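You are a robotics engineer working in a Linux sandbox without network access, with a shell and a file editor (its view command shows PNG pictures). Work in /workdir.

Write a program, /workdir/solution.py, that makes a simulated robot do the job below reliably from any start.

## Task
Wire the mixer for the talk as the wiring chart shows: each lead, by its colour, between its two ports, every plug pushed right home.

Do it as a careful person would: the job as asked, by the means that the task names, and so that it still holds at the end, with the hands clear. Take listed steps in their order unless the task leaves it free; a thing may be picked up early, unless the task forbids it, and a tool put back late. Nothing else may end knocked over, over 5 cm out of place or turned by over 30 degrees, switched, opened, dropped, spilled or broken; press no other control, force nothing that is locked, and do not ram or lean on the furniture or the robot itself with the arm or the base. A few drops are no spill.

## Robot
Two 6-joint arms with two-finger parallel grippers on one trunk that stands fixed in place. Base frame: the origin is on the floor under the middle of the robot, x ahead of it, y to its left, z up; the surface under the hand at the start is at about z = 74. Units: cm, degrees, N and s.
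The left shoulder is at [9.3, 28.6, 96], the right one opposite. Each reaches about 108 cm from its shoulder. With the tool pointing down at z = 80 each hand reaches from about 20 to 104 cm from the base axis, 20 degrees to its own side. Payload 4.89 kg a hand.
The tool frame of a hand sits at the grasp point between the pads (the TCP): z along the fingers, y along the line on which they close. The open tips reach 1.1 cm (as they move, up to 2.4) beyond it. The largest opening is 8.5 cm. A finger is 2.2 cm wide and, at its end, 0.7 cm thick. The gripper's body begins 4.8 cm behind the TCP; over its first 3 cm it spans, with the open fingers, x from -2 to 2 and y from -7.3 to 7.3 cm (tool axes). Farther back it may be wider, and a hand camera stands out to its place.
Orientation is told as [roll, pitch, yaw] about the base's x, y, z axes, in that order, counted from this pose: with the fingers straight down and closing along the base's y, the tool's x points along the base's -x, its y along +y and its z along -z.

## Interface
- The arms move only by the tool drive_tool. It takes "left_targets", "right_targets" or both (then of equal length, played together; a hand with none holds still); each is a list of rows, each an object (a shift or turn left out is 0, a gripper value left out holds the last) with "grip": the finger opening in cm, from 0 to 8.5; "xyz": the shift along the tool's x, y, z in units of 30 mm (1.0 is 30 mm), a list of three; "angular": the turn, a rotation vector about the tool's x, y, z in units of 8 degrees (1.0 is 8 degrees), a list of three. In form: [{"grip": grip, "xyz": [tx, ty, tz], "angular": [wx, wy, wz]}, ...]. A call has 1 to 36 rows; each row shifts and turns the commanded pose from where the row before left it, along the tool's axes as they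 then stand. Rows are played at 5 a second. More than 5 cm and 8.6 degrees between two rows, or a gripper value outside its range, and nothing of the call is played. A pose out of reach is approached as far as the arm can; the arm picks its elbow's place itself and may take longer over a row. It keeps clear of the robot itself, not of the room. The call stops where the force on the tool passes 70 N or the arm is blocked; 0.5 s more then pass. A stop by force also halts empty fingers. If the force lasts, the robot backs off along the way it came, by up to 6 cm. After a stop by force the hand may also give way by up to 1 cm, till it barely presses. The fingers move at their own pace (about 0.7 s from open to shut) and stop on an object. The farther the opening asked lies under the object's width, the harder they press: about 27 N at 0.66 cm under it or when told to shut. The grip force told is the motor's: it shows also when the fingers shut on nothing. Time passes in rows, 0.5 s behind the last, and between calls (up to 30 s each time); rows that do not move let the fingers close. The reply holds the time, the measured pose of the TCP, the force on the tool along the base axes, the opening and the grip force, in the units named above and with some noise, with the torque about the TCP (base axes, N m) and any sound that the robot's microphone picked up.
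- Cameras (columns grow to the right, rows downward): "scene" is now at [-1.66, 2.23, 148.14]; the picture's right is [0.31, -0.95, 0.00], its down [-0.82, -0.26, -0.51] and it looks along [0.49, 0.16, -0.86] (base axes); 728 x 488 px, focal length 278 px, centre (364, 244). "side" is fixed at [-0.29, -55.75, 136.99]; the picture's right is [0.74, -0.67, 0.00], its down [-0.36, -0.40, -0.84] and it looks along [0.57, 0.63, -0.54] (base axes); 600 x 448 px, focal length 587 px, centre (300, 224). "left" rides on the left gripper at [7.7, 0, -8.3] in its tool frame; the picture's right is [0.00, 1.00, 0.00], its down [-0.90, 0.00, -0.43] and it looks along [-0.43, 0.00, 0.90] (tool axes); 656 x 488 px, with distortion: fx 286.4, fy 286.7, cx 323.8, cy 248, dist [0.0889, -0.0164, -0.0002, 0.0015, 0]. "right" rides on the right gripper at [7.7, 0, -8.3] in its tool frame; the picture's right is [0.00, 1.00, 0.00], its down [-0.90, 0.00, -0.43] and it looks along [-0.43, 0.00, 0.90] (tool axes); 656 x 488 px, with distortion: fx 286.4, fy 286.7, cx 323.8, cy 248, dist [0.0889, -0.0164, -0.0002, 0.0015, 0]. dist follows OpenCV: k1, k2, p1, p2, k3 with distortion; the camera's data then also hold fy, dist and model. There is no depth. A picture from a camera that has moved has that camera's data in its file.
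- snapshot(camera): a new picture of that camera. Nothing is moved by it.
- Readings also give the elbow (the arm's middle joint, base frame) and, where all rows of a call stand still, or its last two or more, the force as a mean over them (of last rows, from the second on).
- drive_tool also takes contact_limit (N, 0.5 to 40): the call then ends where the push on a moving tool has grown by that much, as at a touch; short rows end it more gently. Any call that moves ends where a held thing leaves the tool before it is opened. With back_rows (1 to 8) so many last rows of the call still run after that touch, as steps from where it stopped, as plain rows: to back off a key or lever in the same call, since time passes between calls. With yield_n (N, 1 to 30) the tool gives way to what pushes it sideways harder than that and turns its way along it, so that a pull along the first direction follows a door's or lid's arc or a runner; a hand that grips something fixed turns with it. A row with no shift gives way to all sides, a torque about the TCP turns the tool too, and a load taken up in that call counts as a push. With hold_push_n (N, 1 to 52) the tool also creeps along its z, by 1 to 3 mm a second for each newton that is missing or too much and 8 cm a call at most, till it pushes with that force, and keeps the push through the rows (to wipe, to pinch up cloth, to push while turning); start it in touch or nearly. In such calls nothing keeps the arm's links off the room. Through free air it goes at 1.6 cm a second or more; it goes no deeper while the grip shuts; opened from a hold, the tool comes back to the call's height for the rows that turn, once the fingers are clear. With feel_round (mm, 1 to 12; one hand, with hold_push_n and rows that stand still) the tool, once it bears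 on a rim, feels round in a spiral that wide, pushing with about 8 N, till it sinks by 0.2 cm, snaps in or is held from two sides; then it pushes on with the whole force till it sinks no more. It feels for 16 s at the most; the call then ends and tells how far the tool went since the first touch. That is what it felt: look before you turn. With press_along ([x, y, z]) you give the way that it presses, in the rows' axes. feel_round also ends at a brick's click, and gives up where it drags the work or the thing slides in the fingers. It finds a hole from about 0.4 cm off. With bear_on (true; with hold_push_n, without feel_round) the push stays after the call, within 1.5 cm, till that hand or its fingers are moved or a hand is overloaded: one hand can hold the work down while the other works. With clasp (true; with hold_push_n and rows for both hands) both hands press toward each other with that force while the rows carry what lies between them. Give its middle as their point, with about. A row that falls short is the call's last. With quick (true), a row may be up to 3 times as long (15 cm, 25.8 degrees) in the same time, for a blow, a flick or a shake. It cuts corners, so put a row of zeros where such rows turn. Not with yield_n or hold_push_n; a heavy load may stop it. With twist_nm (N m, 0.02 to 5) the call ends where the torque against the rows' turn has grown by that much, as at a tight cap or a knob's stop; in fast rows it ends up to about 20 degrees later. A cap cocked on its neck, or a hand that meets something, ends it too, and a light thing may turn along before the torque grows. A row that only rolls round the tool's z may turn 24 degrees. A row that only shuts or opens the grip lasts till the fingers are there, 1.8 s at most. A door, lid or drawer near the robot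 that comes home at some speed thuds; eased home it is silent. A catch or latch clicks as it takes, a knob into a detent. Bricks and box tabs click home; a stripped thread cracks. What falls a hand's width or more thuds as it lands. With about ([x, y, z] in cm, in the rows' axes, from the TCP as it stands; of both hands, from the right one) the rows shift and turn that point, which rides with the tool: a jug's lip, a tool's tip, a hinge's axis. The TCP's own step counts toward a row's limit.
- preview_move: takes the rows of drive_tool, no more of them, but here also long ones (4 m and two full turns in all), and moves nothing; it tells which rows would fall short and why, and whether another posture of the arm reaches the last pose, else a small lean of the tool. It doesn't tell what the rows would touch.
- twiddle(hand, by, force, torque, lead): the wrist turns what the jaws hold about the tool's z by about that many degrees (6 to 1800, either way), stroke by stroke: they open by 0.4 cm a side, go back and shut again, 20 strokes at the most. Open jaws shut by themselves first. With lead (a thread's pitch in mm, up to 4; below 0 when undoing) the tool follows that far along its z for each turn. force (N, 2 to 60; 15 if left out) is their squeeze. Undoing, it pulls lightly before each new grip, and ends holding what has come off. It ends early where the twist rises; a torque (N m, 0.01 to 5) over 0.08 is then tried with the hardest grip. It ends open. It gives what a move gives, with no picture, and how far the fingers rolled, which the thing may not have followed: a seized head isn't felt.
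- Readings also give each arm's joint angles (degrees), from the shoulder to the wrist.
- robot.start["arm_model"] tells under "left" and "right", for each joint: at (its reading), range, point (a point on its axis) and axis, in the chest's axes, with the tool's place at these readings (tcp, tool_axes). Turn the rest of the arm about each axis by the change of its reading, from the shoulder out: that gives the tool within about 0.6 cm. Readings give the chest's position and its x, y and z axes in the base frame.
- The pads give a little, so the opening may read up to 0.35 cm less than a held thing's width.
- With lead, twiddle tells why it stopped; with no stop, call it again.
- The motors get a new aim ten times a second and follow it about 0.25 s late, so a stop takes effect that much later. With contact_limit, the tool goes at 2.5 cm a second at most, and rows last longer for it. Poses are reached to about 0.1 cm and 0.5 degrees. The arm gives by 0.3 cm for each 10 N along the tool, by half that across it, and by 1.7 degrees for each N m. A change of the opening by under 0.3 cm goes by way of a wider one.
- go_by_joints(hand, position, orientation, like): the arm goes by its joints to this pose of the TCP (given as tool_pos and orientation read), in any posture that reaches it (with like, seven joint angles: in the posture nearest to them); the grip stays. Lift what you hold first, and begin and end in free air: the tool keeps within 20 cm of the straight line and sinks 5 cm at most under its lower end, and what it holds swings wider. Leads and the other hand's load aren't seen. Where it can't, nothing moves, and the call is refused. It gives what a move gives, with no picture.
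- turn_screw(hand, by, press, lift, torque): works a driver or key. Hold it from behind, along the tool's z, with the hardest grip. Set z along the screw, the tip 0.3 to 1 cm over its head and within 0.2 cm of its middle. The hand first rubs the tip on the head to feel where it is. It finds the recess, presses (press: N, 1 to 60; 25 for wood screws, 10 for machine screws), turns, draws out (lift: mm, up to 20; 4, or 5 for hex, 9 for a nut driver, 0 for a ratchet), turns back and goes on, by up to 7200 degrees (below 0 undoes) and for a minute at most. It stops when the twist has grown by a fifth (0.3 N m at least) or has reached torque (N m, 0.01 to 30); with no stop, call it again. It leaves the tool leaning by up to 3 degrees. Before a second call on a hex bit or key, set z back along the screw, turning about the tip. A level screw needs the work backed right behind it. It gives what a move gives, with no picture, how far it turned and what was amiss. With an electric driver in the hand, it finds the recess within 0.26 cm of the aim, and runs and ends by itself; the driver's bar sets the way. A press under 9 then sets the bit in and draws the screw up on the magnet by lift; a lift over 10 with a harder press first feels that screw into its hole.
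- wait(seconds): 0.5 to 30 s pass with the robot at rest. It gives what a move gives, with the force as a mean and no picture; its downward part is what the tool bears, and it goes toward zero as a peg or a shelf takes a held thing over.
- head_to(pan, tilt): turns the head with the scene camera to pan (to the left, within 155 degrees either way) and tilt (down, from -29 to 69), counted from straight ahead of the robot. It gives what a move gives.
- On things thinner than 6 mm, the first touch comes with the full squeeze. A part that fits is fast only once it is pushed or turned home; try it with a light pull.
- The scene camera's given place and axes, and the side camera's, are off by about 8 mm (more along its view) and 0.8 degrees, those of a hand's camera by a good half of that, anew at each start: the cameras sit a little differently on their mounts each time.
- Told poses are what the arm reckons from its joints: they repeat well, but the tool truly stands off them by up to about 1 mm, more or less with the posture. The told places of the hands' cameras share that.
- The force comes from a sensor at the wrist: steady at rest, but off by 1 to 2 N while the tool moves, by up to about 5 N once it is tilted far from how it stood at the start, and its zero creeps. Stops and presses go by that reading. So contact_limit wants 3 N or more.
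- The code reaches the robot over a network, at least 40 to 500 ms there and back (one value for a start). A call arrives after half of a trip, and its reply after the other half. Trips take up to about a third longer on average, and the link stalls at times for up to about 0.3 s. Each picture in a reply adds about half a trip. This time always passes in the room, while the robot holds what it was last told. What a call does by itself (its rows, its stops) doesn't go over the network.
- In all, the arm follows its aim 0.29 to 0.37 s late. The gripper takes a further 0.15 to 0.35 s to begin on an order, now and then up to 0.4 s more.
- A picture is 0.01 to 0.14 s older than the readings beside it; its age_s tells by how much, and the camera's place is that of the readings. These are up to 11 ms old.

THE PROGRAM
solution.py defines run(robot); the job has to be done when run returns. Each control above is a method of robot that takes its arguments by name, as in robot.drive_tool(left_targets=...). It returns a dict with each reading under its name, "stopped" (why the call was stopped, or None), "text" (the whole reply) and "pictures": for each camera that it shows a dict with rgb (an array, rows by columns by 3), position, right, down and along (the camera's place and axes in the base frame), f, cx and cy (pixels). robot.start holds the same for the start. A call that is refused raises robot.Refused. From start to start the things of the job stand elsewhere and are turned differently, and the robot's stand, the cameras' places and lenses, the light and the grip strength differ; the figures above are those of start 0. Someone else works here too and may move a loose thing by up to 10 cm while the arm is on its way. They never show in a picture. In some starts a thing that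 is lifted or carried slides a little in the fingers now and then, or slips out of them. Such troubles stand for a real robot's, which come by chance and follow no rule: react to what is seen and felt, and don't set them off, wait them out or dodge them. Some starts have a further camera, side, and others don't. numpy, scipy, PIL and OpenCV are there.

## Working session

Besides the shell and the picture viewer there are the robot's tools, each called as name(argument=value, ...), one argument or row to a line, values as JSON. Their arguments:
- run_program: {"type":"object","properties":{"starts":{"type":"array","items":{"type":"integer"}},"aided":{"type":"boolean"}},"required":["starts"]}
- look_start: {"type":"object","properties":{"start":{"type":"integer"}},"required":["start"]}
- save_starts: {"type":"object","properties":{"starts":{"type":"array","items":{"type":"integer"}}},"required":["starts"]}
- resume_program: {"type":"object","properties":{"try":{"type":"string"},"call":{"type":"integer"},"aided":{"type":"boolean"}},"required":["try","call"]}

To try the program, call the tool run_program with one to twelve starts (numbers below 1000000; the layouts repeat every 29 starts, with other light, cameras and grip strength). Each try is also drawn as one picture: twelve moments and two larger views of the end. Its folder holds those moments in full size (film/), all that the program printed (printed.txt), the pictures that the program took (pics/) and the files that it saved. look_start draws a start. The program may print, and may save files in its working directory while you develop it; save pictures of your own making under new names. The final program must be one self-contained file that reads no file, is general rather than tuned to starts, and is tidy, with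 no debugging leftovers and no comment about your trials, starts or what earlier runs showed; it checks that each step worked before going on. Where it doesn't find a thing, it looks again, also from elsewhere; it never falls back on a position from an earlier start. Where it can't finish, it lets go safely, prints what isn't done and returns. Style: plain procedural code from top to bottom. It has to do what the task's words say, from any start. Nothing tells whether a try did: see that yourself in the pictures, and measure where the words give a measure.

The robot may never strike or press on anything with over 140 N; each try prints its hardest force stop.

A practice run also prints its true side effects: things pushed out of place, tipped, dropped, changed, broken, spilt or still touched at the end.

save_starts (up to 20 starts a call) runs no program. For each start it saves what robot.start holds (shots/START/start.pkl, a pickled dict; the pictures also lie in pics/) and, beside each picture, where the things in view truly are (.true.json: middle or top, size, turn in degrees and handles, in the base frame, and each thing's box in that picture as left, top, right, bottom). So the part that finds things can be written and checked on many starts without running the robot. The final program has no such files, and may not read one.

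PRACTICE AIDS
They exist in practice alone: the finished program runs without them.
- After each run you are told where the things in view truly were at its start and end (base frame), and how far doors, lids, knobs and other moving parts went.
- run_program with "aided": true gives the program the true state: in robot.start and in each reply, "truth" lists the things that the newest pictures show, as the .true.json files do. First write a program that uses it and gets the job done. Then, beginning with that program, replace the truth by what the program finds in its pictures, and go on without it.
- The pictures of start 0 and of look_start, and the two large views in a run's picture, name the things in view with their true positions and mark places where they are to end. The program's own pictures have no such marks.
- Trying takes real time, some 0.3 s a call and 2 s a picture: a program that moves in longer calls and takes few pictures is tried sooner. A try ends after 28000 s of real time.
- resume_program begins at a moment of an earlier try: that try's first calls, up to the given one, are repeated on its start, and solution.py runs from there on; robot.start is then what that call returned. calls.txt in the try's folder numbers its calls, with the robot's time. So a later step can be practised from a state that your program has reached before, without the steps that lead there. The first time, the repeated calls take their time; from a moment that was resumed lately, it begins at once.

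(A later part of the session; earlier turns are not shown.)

```bash
cd /workdir; mkdir -p tmp; cat > tmp/ov.py <<'E'
import pickle, json, numpy as np, cv2
ims=[]
for i in range(29):
    s=pickle.load(open(f'shots/{i}/start.pkl','rb'))
    print(i, list(s['pictures']), s['left_tool_pos'], s['left_orientation'], s['right_tool_pos'], s['right_orientation'], s['chest position'], s['head pan, tilt'], s['pictures']['scene']['f'], s['pictures']['left']['f'], s['pictures']['right']['f'],s['pictures']['scene']['rgb'].shape, s['pictures']['left']['rgb'].shape)
    t=json.load(open(f'shots/{i}/pics/000_scene.true.json'))
    for th in t['things']:
        if 'lead' not in th['name']: print('    ', th['name'], th['centre'], th.get('size'), th.get('yaw'))
E
python3 tmp/ov.py
```

```text
0 ['scene', 'right', 'left', 'side'] [67.45, 43.57, 107.5] [0.0, 0.0, 0.0] [55.32, -9.03, 102.42] [0.0, 0.0, 0.0] [0.0, -0.01, 96.0] [17.8, 59.3] 277.9 286.4 286.4 (488, 728, 3) (488, 656, 3)
     yellow plug [49.3, 48.4, 74.6] [1.1, 1.1, 5.2] 172.0
     yellow plug [46.0, -4.2, 74.6] [1.1, 1.1, 5.2] 4.0
     red plug [39.9, 44.3, 74.7] [1.4, 1.4, 7.2] 26.0
     red plug [29.3, -9.2, 74.7] [1.4, 1.4, 7.2] -175.0
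     blue plug [51.1, 40.0, 74.7] [1.4, 1.4, 7.2] -160.0
     blue plug [50.1, -14.8, 74.7] [1.4, 1.4, 7.2] -6.0
     green plug [35.0, 41.3, 74.7] [1.4, 1.4, 7.2] -34.0
     green plug [37.1, -11.4, 74.7] [1.4, 1.4, 7.2] 167.0
     white plug [30.8, 36.1, 74.6] [1.1, 1.1, 5.6] -163.0
     white plug [43.1, -15.3, 74.6] [1.1, 1.1, 5.6] -165.0
     headphone amplifier [59.9, -11.6, 78.5] [10.0, 10.0, 9.1] -86.0
1 ['scene', 'right', 'left', 'side'] [52.91, 18.39, 110.17] [0.0, 0.0, 0.0] [55.07, -27.57, 105.4] [0.0, 0.0, 0.0] [0.0, -0.01, 96.01] [-1.9, 54.8] 293.0 286.4 286.4 (488, 728, 3) (488, 656, 3)
     yellow plug [51.1, 31.0, 74.6] [1.1, 1.1, 5.2] -16.0
     yellow plug [49.4, -21.0, 74.6] [1.1, 1.1, 5.2] -81.0
     red plug [40.2, 30.6, 74.7] [1.4, 1.4, 7.2] -168.0
     red plug [40.2, -23.4, 74.7] [1.4, 1.4, 7.2] -136.0
     blue plug [54.2, 33.5, 74.7] [1.4, 1.4, 7.2] -159.0
     blue plug [55.0, -21.3, 74.7] [1.4, 1.4, 7.2] -4.0
     green plug [43.9, 33.4, 74.7] [1.4, 1.4, 7.2] -164.0
     green plug [34.0, -19.5, 74.7] [1.4, 1.4, 7.2] -92.0
     white plug [46.5, 20.9, 74.6] [1.1, 1.1, 5.6] -175.0
     white plug [52.2, -31.6, 74.6] [1.1, 1.1, 5.6] -38.0
     video camera [63.4, -37.8, 80.3] [17.5, 10.0, 12.5] -89.0
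2 ['scene', 'right', 'left', 'side'] [70.92, 32.01, 103.38] [0.0, 0.0, 0.0] [66.68, -27.11, 105.53] [0.0, -0.1, 0.0] [-0.02, -0.01, 96.01] [3.2, 53.9] 279.6 286.4 286.4 (488, 728, 3) (488, 656, 3)
     yellow plug [41.8, 27.2, 74.6] [1.1, 1.1, 5.2] -73.0
     yellow plug [52.2, -24.2, 74.6] [1.1, 1.1, 5.2] -68.0
     red plug [45.5, 36.2, 74.7] [1.4, 1.4, 7.2] -179.0
     red plug [34.4, -17.5, 74.7] [1.4, 1.4, 7.2] 81.0
     blue plug [56.0, 31.1, 74.7] [1.4, 1.4, 7.2] -158.0
     blue plug [56.8, -23.7, 74.7] [1.4, 1.4, 7.2] -4.0
     green plug [42.7, 17.8, 74.7] [1.4, 1.4, 7.2] 5.0
     green plug [52.6, -35.9, 74.7] [1.4, 1.4, 7.2] -179.0
     white plug [45.1, 19.1, 74.6] [1.1, 1.1, 5.6] 174.0
     white plug [48.5, -32.2, 74.6] [1.1, 1.1, 5.6] 29.0
     host microphone [63.7, 32.2, 84.6] [8.0, 10.0, 21.2] -97.0
3 ['scene', 'right', 'left', 'side'] [51.15, 23.06, 111.64] [0.0, -0.1, 0.1] [62.8, -23.23, 105.03] [0.1, -0.1, 0.0] [-0.01, 0.01, 96.0] [0.4, 53.9] 311.2 286.4 286.4 (488, 728, 3) (488, 656, 3)
     yellow plug [50.2, 41.0, 74.6] [1.1, 1.1, 5.2] 175.0
     yellow plug [49.3, -11.7, 74.6] [1.1, 1.1, 5.2] 7.0
     red plug [34.5, 38.5, 74.7] [1.4, 1.4, 7.2] -138.0
     red plug [38.4, -16.2, 74.7] [1.4, 1.4, 7.2] -141.0
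     blue plug [55.2, 30.4, 74.7] [1.4, 1.4, 7.2] -157.0
     blue plug [55.2, -24.4, 74.7] [1.4, 1.4, 7.2] -6.0
     green plug [42.1, 20.8, 74.7] [1.4, 1.4, 7.2] -176.0
     green plug [37.9, -33.9, 74.7] [1.4, 1.4, 7.2] -179.0
     white plug [47.9, 30.0, 74.6] [1.1, 1.1, 5.6] -179.0
     white plug [45.2, -23.1, 74.6] [1.1, 1.1, 5.6] -176.0
     video camera [64.8, -34.2, 80.3] [17.5, 10.0, 12.5] -94.0
4 ['scene', 'right', 'left', 'side'] [63.05, 20.32, 104.23] [0.0, 0.0, 0.0] [60.39, -35.78, 109.42] [0.0, 0.0, 0.0] [0.02, -0.0, 96.02] [-14.4, 60.3] 300.5 286.4 286.4 (488, 728, 3) (488, 656, 3)
     yellow plug [42.4, 18.6, 74.6] [1.1, 1.1, 5.2] 175.0
     yellow plug [41.5, -34.1, 74.6] [1.1, 1.1, 5.2] 7.0
     red plug [25.0, 12.6, 74.7] [1.4, 1.4, 7.2] -146.0
     red plug [25.3, -42.2, 74.7] [1.4, 1.4, 7.2] -72.0
     blue plug [47.0, 22.1, 74.7] [1.4, 1.4, 7.2] -158.0
     blue plug [47.3, -32.7, 74.7] [1.4, 1.4, 7.2] -5.0
     green plug [33.6, 7.4, 74.7] [1.4, 1.4, 7.2] -165.0
     green plug [37.2, -47.3, 74.7] [1.4, 1.4, 7.2] -168.0
     white plug [31.6, 20.2, 74.6] [1.1, 1.1, 5.6] -174.0
     white plug [34.3, -32.9, 74.6] [1.1, 1.1, 5.6] -171.0
     host microphone [56.0, 23.0, 84.6] [8.0, 10.0, 21.2] -90.0
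5 ['scene', 'right', 'left', 'side'] [58.32, 43.01, 103.11] [0.0, 0.0, 0.0] [55.61, -7.3, 101.87] [-0.1, -0.1, 0.0] [-0.01, -0.01, 96.01] [7.9, 59.9] 299.1 286.4 286.4 (488, 728, 3) (488, 656, 3)
     yellow plug [39.1, 46.0, 74.6] [1.1, 1.1, 5.2] 155.0
     yellow plug [38.3, -6.4, 74.6] [1.1, 1.1, 5.2] -12.0
     red plug [28.8, 33.5, 74.7] [1.4, 1.4, 7.2] -154.0
     red plug [26.0, -21.2, 74.7] [1.4, 1.4, 7.2] -115.0
     blue plug [46.1, 40.1, 74.7] [1.4, 1.4, 7.2] -159.0
     blue plug [46.0, -14.7, 74.7] [1.4, 1.4, 7.2] -5.0
     green plug [29.9, 23.2, 74.7] [1.4, 1.4, 7.2] -157.0
     green plug [41.4, -30.4, 74.7] [1.4, 1.4, 7.2] -157.0
     white plug [43.2, 31.8, 74.6] [1.1, 1.1, 5.6] -177.0
     white plug [42.2, -21.4, 74.6] [1.1, 1.1, 5.6] 178.0
     host microphone [53.7, 37.0, 84.6] [8.0, 10.0, 21.2] -94.0
6 ['scene', 'right', 'left', 'side'] [54.62, 12.35, 111.35] [0.0, 0.0, -0.1] [54.39, -29.84, 109.97] [0.0, 0.0, 0.0] [-0.0, -0.01, 96.01] [-11.8, 56.2] 303.2 286.4 286.4 (488, 728, 3) (488, 656, 3)
     yellow plug [52.9, 17.3, 74.6] [1.1, 1.1, 5.2] 174.0
     yellow plug [50.8, -35.4, 74.6] [1.1, 1.1, 5.2] 5.0
     red plug [36.4, 16.2, 74.7] [1.4, 1.4, 7.2] -148.0
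     red plug [34.8, -38.6, 74.7] [1.4, 1.4, 7.2] -74.0
     blue plug [56.2, 26.3, 74.7] [1.4, 1.4, 7.2] -161.0
     blue plug [54.0, -28.5, 74.7] [1.4, 1.4, 7.2] -7.0
     green plug [40.4, 21.2, 74.7] [1.4, 1.4, 7.2] -169.0
     green plug [40.2, -33.6, 74.7] [1.4, 1.4, 7.2] -172.0
     white plug [46.1, 5.0, 74.6] [1.1, 1.1, 5.6] -172.0
     white plug [50.3, -48.0, 74.6] [1.1, 1.1, 5.6] -169.0
     guest microphone [66.0, 12.0, 84.6] [8.0, 10.0, 21.2] -90.0
7 ['scene', 'right', 'left', 'side'] [56.74, 24.74, 106.94] [0.0, 0.0, 0.1] [51.59, -21.99, 110.66] [0.0, 0.0, 0.0] [-0.0, -0.0, 95.99] [-5.9, 57.3] 282.6 286.4 286.4 (488, 728, 3) (488, 656, 3)
     yellow plug [45.0, 30.9, 74.6] [1.1, 1.1, 5.2] 176.0
     yellow plug [45.6, -21.9, 74.6] [1.1, 1.1, 5.2] 8.0
     red plug [32.2, 19.9, 74.7] [1.4, 1.4, 7.2] -127.0
     red plug [42.6, -33.7, 74.7] [1.4, 1.4, 7.2] -106.0
     blue plug [50.9, 32.9, 74.7] [1.4, 1.4, 7.2] -159.0
     blue plug [50.9, -21.9, 74.7] [1.4, 1.4, 7.2] -5.0
     green plug [37.9, 26.4, 74.7] [1.4, 1.4, 7.2] -143.0
     green plug [34.1, -25.8, 74.7] [1.4, 1.4, 7.2] -163.0
     white plug [41.8, 28.4, 74.6] [1.1, 1.1, 5.6] -177.0
     white plug [42.5, -24.8, 74.6] [1.1, 1.1, 5.6] -176.0
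     guest microphone [61.0, 22.3, 84.6] [8.0, 10.0, 21.2] -89.0
8 ['scene', 'right', 'left', 'side'] [47.57, 29.63, 110.93] [0.0, 0.0, 0.0] [63.29, -19.32, 105.09] [0.0, 0.0, 0.0] [-0.0, -0.0, 96.01] [4.6, 53.9] 294.7 286.4 286.4 (488, 728, 3) (488, 656, 3)
     yellow plug [50.6, 32.3, 74.6] [1.1, 1.1, 5.2] 176.0
     yellow plug [50.7, -20.4, 74.6] [1.1, 1.1, 5.2] 8.0
     red plug [35.1, 37.6, 74.7] [1.4, 1.4, 7.2] -144.0
     red plug [37.4, -17.2, 74.7] [1.4, 1.4, 7.2] -70.0
     blue plug [55.5, 29.9, 74.7] [1.4, 1.4, 7.2] -158.0
     blue plug [56.2, -24.9, 74.7] [1.4, 1.4, 7.2] -4.0
     green plug [43.1, 25.0, 74.7] [1.4, 1.4, 7.2] -172.0
     green plug [40.8, -29.8, 74.7] [1.4, 1.4, 7.2] -174.0
     white plug [46.7, 25.4, 74.6] [1.1, 1.1, 5.6] -173.0
     white plug [50.2, -27.7, 74.6] [1.1, 1.1, 5.6] -170.0
     headphone amplifier [64.9, -16.3, 78.5] [10.0, 10.0, 9.1] -96.0
9 ['scene', 'right', 'left', 'side'] [63.59, 25.15, 108.83] [0.0, 0.0, 0.0] [55.6, -25.01, 108.17] [0.0, 0.2, -0.2] [-0.01, 0.01, 96.02] [-0.1, 57.2] 363.4 286.4 286.4 (488, 728, 3) (488, 656, 3)
     yellow plug [47.0, 36.3, 74.6] [1.1, 1.1, 5.2] 175.0
     yellow plug [46.3, -16.5, 74.6] [1.1, 1.1, 5.2] 7.0
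     red plug [28.1, 35.2, 74.7] [1.4, 1.4, 7.2] 7.0
     red plug [31.8, -19.5, 74.7] [1.4, 1.4, 7.2] 22.0
     blue plug [51.2, 16.7, 74.7] [1.4, 1.4, 7.2] -164.0
     blue plug [46.3, -37.8, 74.7] [1.4, 1.4, 7.2] -10.0
     green plug [38.6, 22.7, 74.7] [1.4, 1.4, 7.2] -114.0
     green plug [36.2, -30.7, 74.7] [1.4, 1.4, 7.2] 170.0
     white plug [34.5, 21.8, 74.6] [1.1, 1.1, 5.6] 164.0
     white plug [40.6, -31.1, 74.6] [1.1, 1.1, 5.6] 139.0
     host microphone [57.9, 26.8, 84.6] [8.0, 10.0, 21.2] -92.0
10 ['scene', 'right', 'left', 'side'] [51.75, 21.57, 110.68] [-0.1, 0.1, 0.0] [61.1, -23.08, 110.05] [0.0, 0.0, 0.0] [-0.02, 0.01, 95.99] [-5.4, 56.5] 299.0 286.4 286.4 (488, 728, 3) (488, 656, 3)
     yellow plug [45.3, 33.4, 74.6] [1.1, 1.1, 5.2] -169.0
     yellow plug [49.8, -19.1, 74.6] [1.1, 1.1, 5.2] 27.0
     red plug [34.6, 32.4, 74.7] [1.4, 1.4, 7.2] -156.0
     red plug [34.0, -22.3, 74.7] [1.4, 1.4, 7.2] -122.0
     blue plug [53.8, 16.8, 74.7] [1.4, 1.4, 7.2] -159.0
     blue plug [53.2, -38.0, 74.7] [1.4, 1.4, 7.2] -6.0
     green plug [29.8, 19.6, 74.7] [1.4, 1.4, 7.2] -109.0
     green plug [43.0, -33.6, 74.7] [1.4, 1.4, 7.2] -171.0
     white plug [44.2, 21.8, 74.6] [1.1, 1.1, 5.6] -179.0
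     white plug [39.2, -31.1, 74.6] [1.1, 1.1, 5.6] -2.0
     headphone amplifier [63.8, -22.4, 78.5] [10.0, 10.0, 9.1] -86.0
11 ['scene', 'right', 'left', 'side'] [53.05, 17.93, 111.99] [-0.1, 0.0, 0.0] [59.9, -23.41, 104.27] [-0.1, 0.0, 0.0] [0.01, 0.01, 96.01] [-12.9, 60.2] 306.7 286.4 286.4 (488, 728, 3) (488, 656, 3)
     yellow plug [46.9, 18.9, 74.6] [1.1, 1.1, 5.2] -177.0
     yellow plug [37.2, -32.7, 74.6] [1.1, 1.1, 5.2] -179.0
     red plug [30.2, 27.2, 74.7] [1.4, 1.4, 7.2] -151.0
     red plug [25.9, -27.4, 74.7] [1.4, 1.4, 7.2] -77.0
     blue plug [50.2, 25.4, 74.7] [1.4, 1.4, 7.2] -157.0
     blue plug [50.2, -29.4, 74.7] [1.4, 1.4, 7.2] -6.0
     green plug [37.2, 14.1, 74.7] [1.4, 1.4, 7.2] -173.0
     green plug [34.5, -40.6, 74.7] [1.4, 1.4, 7.2] -176.0
     white plug [38.7, 28.2, 74.6] [1.1, 1.1, 5.6] -172.0
     white plug [42.7, -24.7, 74.6] [1.1, 1.1, 5.6] -34.0
     headphone amplifier [59.6, -22.0, 78.5] [10.0, 10.0, 9.1] -90.0
12 ['scene', 'right', 'left', 'side'] [56.0, 2.15, 106.65] [0.0, 0.0, 0.0] [57.55, -55.17, 106.94] [0.0, -0.1, 0.1] [-0.02, -0.02, 96.01] [-12.1, 60.2] 347.4 286.4 286.4 (488, 728, 3) (488, 656, 3)
     yellow plug [43.3, 12.8, 74.6] [1.1, 1.1, 5.2] 177.0
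     yellow plug [46.3, -39.1, 74.6] [1.1, 1.1, 5.2] -69.0
     red plug [30.9, 22.9, 74.7] [1.4, 1.4, 7.2] -151.0
     red plug [26.4, -29.6, 74.7] [1.4, 1.4, 7.2] -128.0
     blue plug [44.1, 4.5, 74.7] [1.4, 1.4, 7.2] 139.0
     blue plug [45.8, -50.3, 74.7] [1.4, 1.4, 7.2] -6.0
     green plug [26.0, 22.1, 74.7] [1.4, 1.4, 7.2] -148.0
     green plug [33.9, -31.9, 74.7] [1.4, 1.4, 7.2] -149.0
     white plug [39.1, 2.0, 74.6] [1.1, 1.1, 5.6] 173.0
     white plug [40.2, -50.7, 74.6] [1.1, 1.1, 5.6] -70.0
     guest microphone [53.7, 6.8, 84.6] [8.0, 10.0, 21.2] -88.0
13 ['scene', 'right', 'left', 'side'] [55.36, 22.46, 108.79] [0.0, 0.0, 0.0] [64.29, -24.3, 108.01] [0.0, 0.0, 0.0] [0.0, 0.0, 95.98] [-4.4, 56.2] 323.1 286.4 286.4 (488, 728, 3) (488, 656, 3)
     yellow plug [66.8, 40.1, 74.6] [1.1, 1.1, 5.2] 8.0
     yellow plug [57.0, -11.7, 74.6] [1.1, 1.1, 5.2] 164.0
     red plug [32.5, 27.1, 74.7] [1.4, 1.4, 7.2] -142.0
     red plug [37.3, -27.5, 74.7] [1.4, 1.4, 7.2] -68.0
     blue plug [52.1, 18.6, 74.7] [1.4, 1.4, 7.2] -153.0
     blue plug [53.9, -36.1, 74.7] [1.4, 1.4, 7.2] -8.0
     green plug [43.5, 19.7, 74.7] [1.4, 1.4, 7.2] -170.0
     green plug [42.6, -35.1, 74.7] [1.4, 1.4, 7.2] -173.0
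     white plug [47.3, 32.2, 74.6] [1.1, 1.1, 5.6] -178.0
     white plug [49.5, -20.6, 74.6] [1.1, 1.1, 5.6] 4.0
     guest microphone [63.2, 17.2, 84.7] [8.0, 10.0, 21.2] -88.0
14 ['scene', 'right', 'left', 'side'] [60.93, 32.71, 107.07] [0.0, 0.0, 0.0] [62.1, -14.44, 107.3] [0.0, 0.0, 0.0] [0.0, 0.0, 95.99] [-5.9, 57.2] 373.9 286.4 286.4 (488, 728, 3) (488, 656, 3)
     yellow plug [45.9, 28.9, 74.6] [1.1, 1.1, 5.2] 177.0
     yellow plug [46.2, -23.7, 74.6] [1.1, 1.1, 5.2] -89.0
     red plug [29.6, 23.5, 74.7] [1.4, 1.4, 7.2] -148.0
     red plug [27.9, -31.2, 74.7] [1.4, 1.4, 7.2] -75.0
     blue plug [51.3, 30.7, 74.7] [1.4, 1.4, 7.2] -162.0
     blue plug [49.9, -24.1, 74.7] [1.4, 1.4, 7.2] -6.0
     green plug [48.8, 19.7, 74.7] [1.4, 1.4, 7.2] -4.0
     green plug [43.7, -34.7, 74.7] [1.4, 1.4, 7.2] -113.0
     white plug [35.0, 26.3, 74.6] [1.1, 1.1, 5.6] -172.0
     white plug [39.5, -26.7, 74.6] [1.1, 1.1, 5.6] -169.0
     host microphone [60.4, 32.3, 84.6] [8.0, 10.0, 21.2] -90.0
15 ['scene', 'right', 'left', 'side'] [57.63, 25.09, 102.15] [0.0, 0.0, 0.0] [53.8, -15.62, 107.13] [0.0, 0.0, 0.0] [-0.0, 0.01, 95.99] [5.2, 59.8] 279.2 286.4 286.4 (488, 728, 3) (488, 656, 3)
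     yellow plug [41.5, 37.9, 74.6] [1.1, 1.1, 5.2] 174.0
     yellow plug [47.0, -14.1, 74.6] [1.1, 1.1, 5.2] 10.0
     red plug [36.0, 37.6, 74.7] [1.4, 1.4, 7.2] -163.0
     red plug [24.6, -15.5, 74.7] [1.4, 1.4, 7.2] -79.0
     blue plug [45.2, 25.1, 74.7] [1.4, 1.4, 7.2] 164.0
     blue plug [41.0, -29.5, 74.7] [1.4, 1.4, 7.2] -6.0
     green plug [31.1, 36.6, 74.7] [1.4, 1.4, 7.2] 167.0
     green plug [29.3, -17.6, 74.7] [1.4, 1.4, 7.2] -12.0
     white plug [36.1, 22.7, 74.6] [1.1, 1.1, 5.6] 168.0
     white plug [29.7, -30.1, 74.6] [1.1, 1.1, 5.6] 164.0
     guest microphone [53.4, 23.1, 84.6] [8.0, 10.0, 21.2] -93.0
16 ['scene', 'right', 'left', 'side'] [64.07, 22.01, 101.55] [-0.1, 0.1, -0.1] [57.12, -36.09, 104.19] [0.0, 0.0, 0.0] [0.0, 0.0, 96.0] [-7.6, 58.6] 320.4 286.4 286.4 (488, 728, 3) (488, 656, 3)
     yellow plug [42.8, 28.5, 74.6] [1.1, 1.1, 5.2] 5.0
     yellow plug [45.5, -24.1, 74.6] [1.1, 1.1, 5.2] 173.0
     red plug [33.4, 31.6, 74.7] [1.4, 1.4, 7.2] -153.0
     red plug [27.1, -22.8, 74.7] [1.4, 1.4, 7.2] -79.0
     blue plug [51.7, 11.2, 74.7] [1.4, 1.4, 7.2] 99.0
     blue plug [46.0, -43.3, 74.7] [1.4, 1.4, 7.2] 51.0
     green plug [36.6, 12.9, 74.7] [1.4, 1.4, 7.2] -168.0
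     green plug [38.0, -41.9, 74.7] [1.4, 1.4, 7.2] -170.0
     white plug [48.8, 22.7, 74.6] [1.1, 1.1, 5.6] 180.0
     white plug [40.8, -29.9, 74.6] [1.1, 1.1, 5.6] -106.0
     host microphone [57.9, 22.1, 84.6] [8.0, 10.0, 21.2] -93.0
17 ['scene', 'right', 'left', 'side'] [55.0, 10.93, 108.53] [0.0, 0.0, 0.1] [50.74, -31.52, 105.07] [0.0, 0.0, 0.0] [0.02, -0.0, 96.01] [-4.0, 53.9] 353.6 286.4 286.4 (488, 728, 3) (488, 656, 3)
     yellow plug [50.4, 28.1, 74.6] [1.1, 1.1, 5.2] -178.0
     yellow plug [44.7, -24.0, 74.6] [1.1, 1.1, 5.2] 142.0
     red plug [43.4, 29.9, 74.7] [1.4, 1.4, 7.2] -156.0
     red plug [34.6, -24.2, 74.7] [1.4, 1.4, 7.2] -82.0
     blue plug [55.0, 25.7, 74.7] [1.4, 1.4, 7.2] -159.0
     blue plug [54.6, -29.1, 74.7] [1.4, 1.4, 7.2] -5.0
     green plug [43.5, 12.1, 74.7] [1.4, 1.4, 7.2] -179.0
     green plug [41.9, -42.7, 74.7] [1.4, 1.4, 7.2] -178.0
     white plug [44.8, 8.6, 74.6] [1.1, 1.1, 5.6] -173.0
     white plug [50.4, -43.6, 74.6] [1.1, 1.1, 5.6] -172.0
     guest microphone [66.0, 12.0, 84.6] [8.0, 10.0, 21.2] -90.0
18 ['scene', 'right', 'left', 'side'] [54.84, 30.22, 106.89] [0.0, 0.0, 0.0] [59.07, -17.16, 110.93] [-0.1, 0.1, 0.0] [-0.01, 0.0, 96.0] [4.6, 54.3] 317.1 286.4 286.4 (488, 728, 3) (488, 656, 3)
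     yellow plug [53.8, 38.9, 74.6] [1.1, 1.1, 5.2] 170.0
     yellow plug [48.5, -13.6, 74.6] [1.1, 1.1, 5.2] 2.0
     red plug [34.1, 42.8, 74.7] [1.4, 1.4, 7.2] 6.0
     red plug [40.2, -11.6, 74.7] [1.4, 1.4, 7.2] -83.0
     blue plug [54.0, 29.7, 74.7] [1.4, 1.4, 7.2] -158.0
     blue plug [54.4, -25.1, 74.7] [1.4, 1.4, 7.2] -4.0
     green plug [41.2, 31.3, 74.7] [1.4, 1.4, 7.2] -156.0
     green plug [37.3, -23.3, 74.7] [1.4, 1.4, 7.2] -168.0
     white plug [44.9, 20.4, 74.6] [1.1, 1.1, 5.6] -177.0
     white plug [44.7, -32.8, 74.6] [1.1, 1.1, 5.6] -174.0
     host microphone [62.9, 32.8, 84.6] [8.0, 10.0, 21.2] -87.0
19 ['scene', 'right', 'left', 'side'] [68.18, 30.12, 106.4] [0.0, 0.0, 0.0] [64.03, -32.07, 101.45] [0.0, -0.1, 0.0] [0.01, 0.01, 96.01] [-4.9, 55.5] 372.1 286.4 286.4 (488, 728, 3) (488, 656, 3)
     yellow plug [50.4, 30.5, 74.6] [1.1, 1.1, 5.2] 1.0
     yellow plug [45.2, -21.3, 74.6] [1.1, 1.1, 5.2] 164.0
     red plug [37.4, 26.9, 74.7] [1.4, 1.4, 7.2] -152.0
     red plug [32.0, -27.6, 74.7] [1.4, 1.4, 7.2] -78.0
     blue plug [56.3, 17.1, 74.7] [1.4, 1.4, 7.2] -155.0
     blue plug [50.4, -37.3, 74.7] [1.4, 1.4, 7.2] -17.0
     green plug [43.2, 16.0, 74.7] [1.4, 1.4, 7.2] -175.0
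     green plug [38.7, -38.7, 74.7] [1.4, 1.4, 7.2] -178.0
     white plug [45.9, 25.3, 74.6] [1.1, 1.1, 5.6] 146.0
     white plug [46.4, -27.9, 74.6] [1.1, 1.1, 5.6] 25.0
     video camera [64.2, -38.1, 80.3] [17.5, 10.0, 12.5] -91.0
20 ['scene', 'right', 'left', 'side'] [52.05, 20.82, 106.3] [0.0, 0.0, 0.0] [50.03, -25.38, 111.01] [0.0, 0.0, 0.0] [-0.01, -0.0, 96.01] [-6.2, 59.0] 284.5 286.4 286.4 (488, 728, 3) (488, 656, 3)
     yellow plug [45.5, 32.7, 74.6] [1.1, 1.1, 5.2] -173.0
     yellow plug [39.4, -19.6, 74.6] [1.1, 1.1, 5.2] -168.0
     red plug [36.6, 35.3, 74.7] [1.4, 1.4, 7.2] -155.0
     red plug [28.1, -18.9, 74.7] [1.4, 1.4, 7.2] -108.0
     blue plug [44.8, 22.1, 74.7] [1.4, 1.4, 7.2] -68.0
     blue plug [41.1, -31.4, 74.7] [1.4, 1.4, 7.2] -94.0
     green plug [34.6, 13.9, 74.7] [1.4, 1.4, 7.2] 175.0
     green plug [33.0, -40.9, 74.7] [1.4, 1.4, 7.2] 0.0
     white plug [36.1, 9.9, 74.6] [1.1, 1.1, 5.6] -165.0
     white plug [41.7, -41.3, 74.6] [1.1, 1.1, 5.6] -16.0
     guest microphone [55.0, 16.9, 84.6] [8.0, 10.0, 21.2] -76.0
21 ['scene', 'right', 'left', 'side'] [51.43, 22.14, 111.03] [0.1, 0.0, 0.0] [63.95, -25.3, 109.32] [0.1, 0.0, -0.1] [-0.0, 0.0, 95.99] [-1.2, 57.5] 349.1 286.4 286.4 (488, 728, 3) (488, 656, 3)
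     yellow plug [44.7, 36.8, 74.6] [1.1, 1.1, 5.2] 18.0
     yellow plug [43.7, -15.8, 74.6] [1.1, 1.1, 5.2] -3.0
     red plug [28.8, 14.8, 74.7] [1.4, 1.4, 7.2] 0.0
     red plug [37.2, -39.4, 74.7] [1.4, 1.4, 7.2] -134.0
     blue plug [40.2, 22.1, 74.7] [1.4, 1.4, 7.2] -148.0
     blue plug [41.0, -32.4, 74.7] [1.4, 1.4, 7.2] -11.0
     green plug [35.1, 36.3, 74.7] [1.4, 1.4, 7.2] -172.0
     green plug [35.7, -18.1, 74.7] [1.4, 1.4, 7.2] -2.0
     white plug [36.0, 20.0, 74.6] [1.1, 1.1, 5.6] 22.0
     white plug [26.8, -28.9, 74.6] [1.1, 1.1, 5.6] 169.0
     wiring chart [75.9, -18.4, 87.3] [42.0, 19.3, 26.5] -90.0
22 ['scene', 'right', 'left', 'side'] [55.79, 40.62, 102.6] [0.0, 0.0, 0.0] [54.8, -11.78, 103.41] [0.0, 0.0, 0.0] [0.0, 0.0, 95.99] [16.5, 55.2] 311.7 286.4 286.4 (488, 728, 3) (488, 656, 3)
     yellow plug [53.2, 40.6, 74.6] [1.1, 1.1, 5.2] 171.0
     yellow plug [48.4, -11.9, 74.6] [1.1, 1.1, 5.2] 2.0
     red plug [33.7, 48.5, 74.7] [1.4, 1.4, 7.2] -142.0
     red plug [38.0, -6.2, 74.7] [1.4, 1.4, 7.2] -68.0
     blue plug [55.1, 29.8, 74.7] [1.4, 1.4, 7.2] -162.0
     blue plug [52.1, -24.9, 74.7] [1.4, 1.4, 7.2] -8.0
     green plug [36.5, 39.2, 74.7] [1.4, 1.4, 7.2] -165.0
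     green plug [40.8, -15.4, 74.7] [1.4, 1.4, 7.2] -167.0
     white plug [40.1, 41.2, 74.6] [1.1, 1.1, 5.6] -172.0
     white plug [44.8, -11.8, 74.6] [1.1, 1.1, 5.6] -169.0
     host microphone [64.1, 37.5, 84.6] [8.0, 10.0, 21.2] -83.0
23 ['scene', 'right', 'left', 'side'] [55.09, 10.25, 103.86] [0.0, -0.1, 0.0] [58.73, -42.68, 107.35] [0.0, -0.1, 0.0] [-0.0, -0.0, 95.99] [-7.5, 52.8] 295.1 286.4 286.4 (488, 728, 3) (488, 656, 3)
     yellow plug [50.7, 25.3, 74.6] [1.1, 1.1, 5.2] -171.0
     yellow plug [52.7, -27.2, 74.6] [1.1, 1.1, 5.2] -30.0
     red plug [39.2, 13.8, 74.7] [1.4, 1.4, 7.2] -147.0
     red plug [38.6, -41.0, 74.7] [1.4, 1.4, 7.2] -73.0
     blue plug [54.5, 17.3, 74.7] [1.4, 1.4, 7.2] -61.0
     blue plug [50.1, -36.0, 74.7] [1.4, 1.4, 7.2] -124.0
     green plug [40.0, 24.6, 74.7] [1.4, 1.4, 7.2] -166.0
     green plug [43.3, -30.1, 74.7] [1.4, 1.4, 7.2] -168.0
     white plug [43.6, 9.7, 74.6] [1.1, 1.1, 5.6] -174.0
     white plug [45.9, -43.5, 74.6] [1.1, 1.1, 5.6] -171.0
     guest microphone [65.5, 11.0, 84.6] [8.0, 10.0, 21.2] -93.0
24 ['scene', 'right', 'left', 'side'] [55.46, 7.98, 109.35] [0.0, 0.0, 0.0] [61.18, -40.81, 101.65] [0.0, 0.0, 0.0] [0.0, -0.0, 96.0] [-4.0, 58.6] 314.0 286.4 286.4 (488, 728, 3) (488, 656, 3)
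     yellow plug [40.8, 27.0, 74.6] [1.1, 1.1, 5.2] -166.0
     yellow plug [38.4, -24.8, 74.6] [1.1, 1.1, 5.2] 4.0
     red plug [26.4, 9.3, 74.7] [1.4, 1.4, 7.2] -130.0
     red plug [39.4, -43.7, 74.7] [1.4, 1.4, 7.2] -69.0
     blue plug [47.4, 21.4, 74.7] [1.4, 1.4, 7.2] -160.0
     blue plug [46.4, -33.4, 74.7] [1.4, 1.4, 7.2] -6.0
     green plug [30.2, 18.5, 74.7] [1.4, 1.4, 7.2] -150.0
     green plug [32.4, -36.2, 74.7] [1.4, 1.4, 7.2] -146.0
     white plug [38.4, 17.9, 74.6] [1.1, 1.1, 5.6] -165.0
     white plug [42.7, -35.0, 74.6] [1.1, 1.1, 5.6] -161.0
     video camera [54.5, -43.1, 80.3] [17.5, 10.0, 12.5] -95.0
25 ['scene', 'right', 'left', 'side'] [61.12, 29.08, 109.19] [0.0, 0.0, 0.0] [53.89, -15.43, 104.04] [0.0, 0.0, 0.0] [0.01, -0.02, 96.0] [6.6, 61.3] 317.9 286.4 286.4 (488, 728, 3) (488, 656, 3)
     yellow plug [39.9, 37.2, 74.6] [1.1, 1.1, 5.2] 3.0
     yellow plug [41.0, -14.9, 74.6] [1.1, 1.1, 5.2] -1.0
     red plug [27.9, 31.6, 74.7] [1.4, 1.4, 7.2] -152.0
     red plug [23.0, -23.0, 74.7] [1.4, 1.4, 7.2] -78.0
     blue plug [44.5, 32.4, 74.7] [1.4, 1.4, 7.2] -159.0
     blue plug [45.5, -22.4, 74.7] [1.4, 1.4, 7.2] -3.0
     green plug [32.8, 23.7, 74.7] [1.4, 1.4, 7.2] -162.0
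     green plug [40.0, -29.8, 74.7] [1.4, 1.4, 7.2] -13.0
     white plug [43.4, 16.5, 74.6] [1.1, 1.1, 5.6] 140.0
     white plug [34.7, -35.7, 74.6] [1.1, 1.1, 5.6] 165.0
     headphone amplifier [53.3, -16.6, 78.5] [10.0, 10.0, 9.1] -92.0
26 ['scene', 'right', 'left', 'side'] [66.18, 31.0, 103.21] [0.0, 0.0, 0.0] [51.19, -22.82, 102.56] [0.0, 0.0, 0.0] [-0.0, -0.01, 95.99] [-2.8, 56.8] 370.0 286.4 286.4 (488, 728, 3) (488, 656, 3)
     yellow plug [45.5, 38.6, 74.6] [1.1, 1.1, 5.2] 178.0
     yellow plug [47.2, -14.1, 74.6] [1.1, 1.1, 5.2] 11.0
     red plug [40.6, 36.7, 74.7] [1.4, 1.4, 7.2] -156.0
     red plug [30.6, -17.2, 74.7] [1.4, 1.4, 7.2] -95.0
     blue plug [51.3, 24.1, 74.7] [1.4, 1.4, 7.2] -158.0
     blue plug [51.6, -30.7, 74.7] [1.4, 1.4, 7.2] -5.0
     green plug [37.7, 13.2, 74.7] [1.4, 1.4, 7.2] -161.0
     green plug [46.6, -40.8, 74.7] [1.4, 1.4, 7.2] -164.0
     white plug [41.4, 23.8, 74.6] [1.1, 1.1, 5.6] 67.0
     white plug [47.1, -28.9, 74.6] [1.1, 1.1, 5.6] 159.0
     host microphone [59.0, 28.3, 84.6] [8.0, 10.0, 21.2] -83.0
27 ['scene', 'right', 'left', 'side'] [51.87, 21.07, 108.23] [0.0, 0.0, 0.0] [65.37, -28.1, 105.85] [0.0, 0.1, 0.0] [-0.01, -0.02, 96.01] [3.3, 54.8] 360.9 286.4 286.4 (488, 728, 3) (488, 656, 3)
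     yellow plug [46.1, 36.9, 74.6] [1.1, 1.1, 5.2] 180.0
     yellow plug [47.7, -15.8, 74.6] [1.1, 1.1, 5.2] -89.0
     red plug [31.7, 36.1, 74.7] [1.4, 1.4, 7.2] -11.0
     red plug [39.8, -17.8, 74.7] [1.4, 1.4, 7.2] 179.0
     blue plug [54.9, 35.4, 74.7] [1.4, 1.4, 7.2] -158.0
     blue plug [55.4, -19.4, 74.7] [1.4, 1.4, 7.2] -4.0
     green plug [40.7, 27.7, 74.7] [1.4, 1.4, 7.2] -157.0
     green plug [34.7, -26.7, 74.7] [1.4, 1.4, 7.2] -172.0
     white plug [52.6, 23.6, 74.6] [1.1, 1.1, 5.6] 171.0
     white plug [44.3, -29.0, 74.6] [1.1, 1.1, 5.6] 141.0
     video camera [64.7, -33.8, 80.3] [17.5, 10.0, 12.5] -96.0
28 ['scene', 'right', 'left', 'side'] [55.83, 5.24, 102.99] [-0.1, 0.0, 0.0] [62.95, -48.05, 104.68] [0.0, -0.1, 0.0] [-0.01, -0.01, 96.0] [-5.9, 56.7] 316.7 286.4 286.4 (488, 728, 3) (488, 656, 3)
     yellow plug [46.6, 26.7, 74.6] [1.1, 1.1, 5.2] 141.0
     yellow plug [44.8, -25.9, 74.6] [1.1, 1.1, 5.2] 12.0
     red plug [30.9, 14.9, 74.7] [1.4, 1.4, 7.2] -148.0
     red plug [29.6, -39.9, 74.7] [1.4, 1.4, 7.2] -74.0
     blue plug [49.3, 12.4, 74.7] [1.4, 1.4, 7.2] -152.0
     blue plug [46.7, -42.4, 74.7] [1.4, 1.4, 7.2] -10.0
     green plug [35.5, 9.8, 74.7] [1.4, 1.4, 7.2] -168.0
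     green plug [36.5, -45.0, 74.7] [1.4, 1.4, 7.2] -171.0
     white plug [42.4, 16.2, 74.6] [1.1, 1.1, 5.6] -176.0
     white plug [42.5, -37.0, 74.6] [1.1, 1.1, 5.6] -173.0
     guest microphone [61.0, 7.0, 84.6] [8.0, 10.0, 21.2] -90.0
```

```bash
cd /workdir; cat > tmp/m.py <<'E'
import pickle, json, numpy as np, cv2
for cam,nm in (('side','side'),('scene','scene')):
  for g in range(0,29,6):
    ims=[]
    for i in range(g,g+6):
        s=pickle.load(open(f'shots/{i%29}/start.pkl','rb'))
        im=s['pictures'][cam]['rgb'][:,:,::-1].copy()
        cv2.putText(im,str(i),(10,30),0,1,(0,255,255),2)
        ims.append(im)
    cv2.imwrite(f'tmp/{nm}_{g}.png',np.vstack([np.hstack(ims[:3]),np.hstack(ims[3:])]))
E
python3 tmp/m.py
```

```text
(no output)
```

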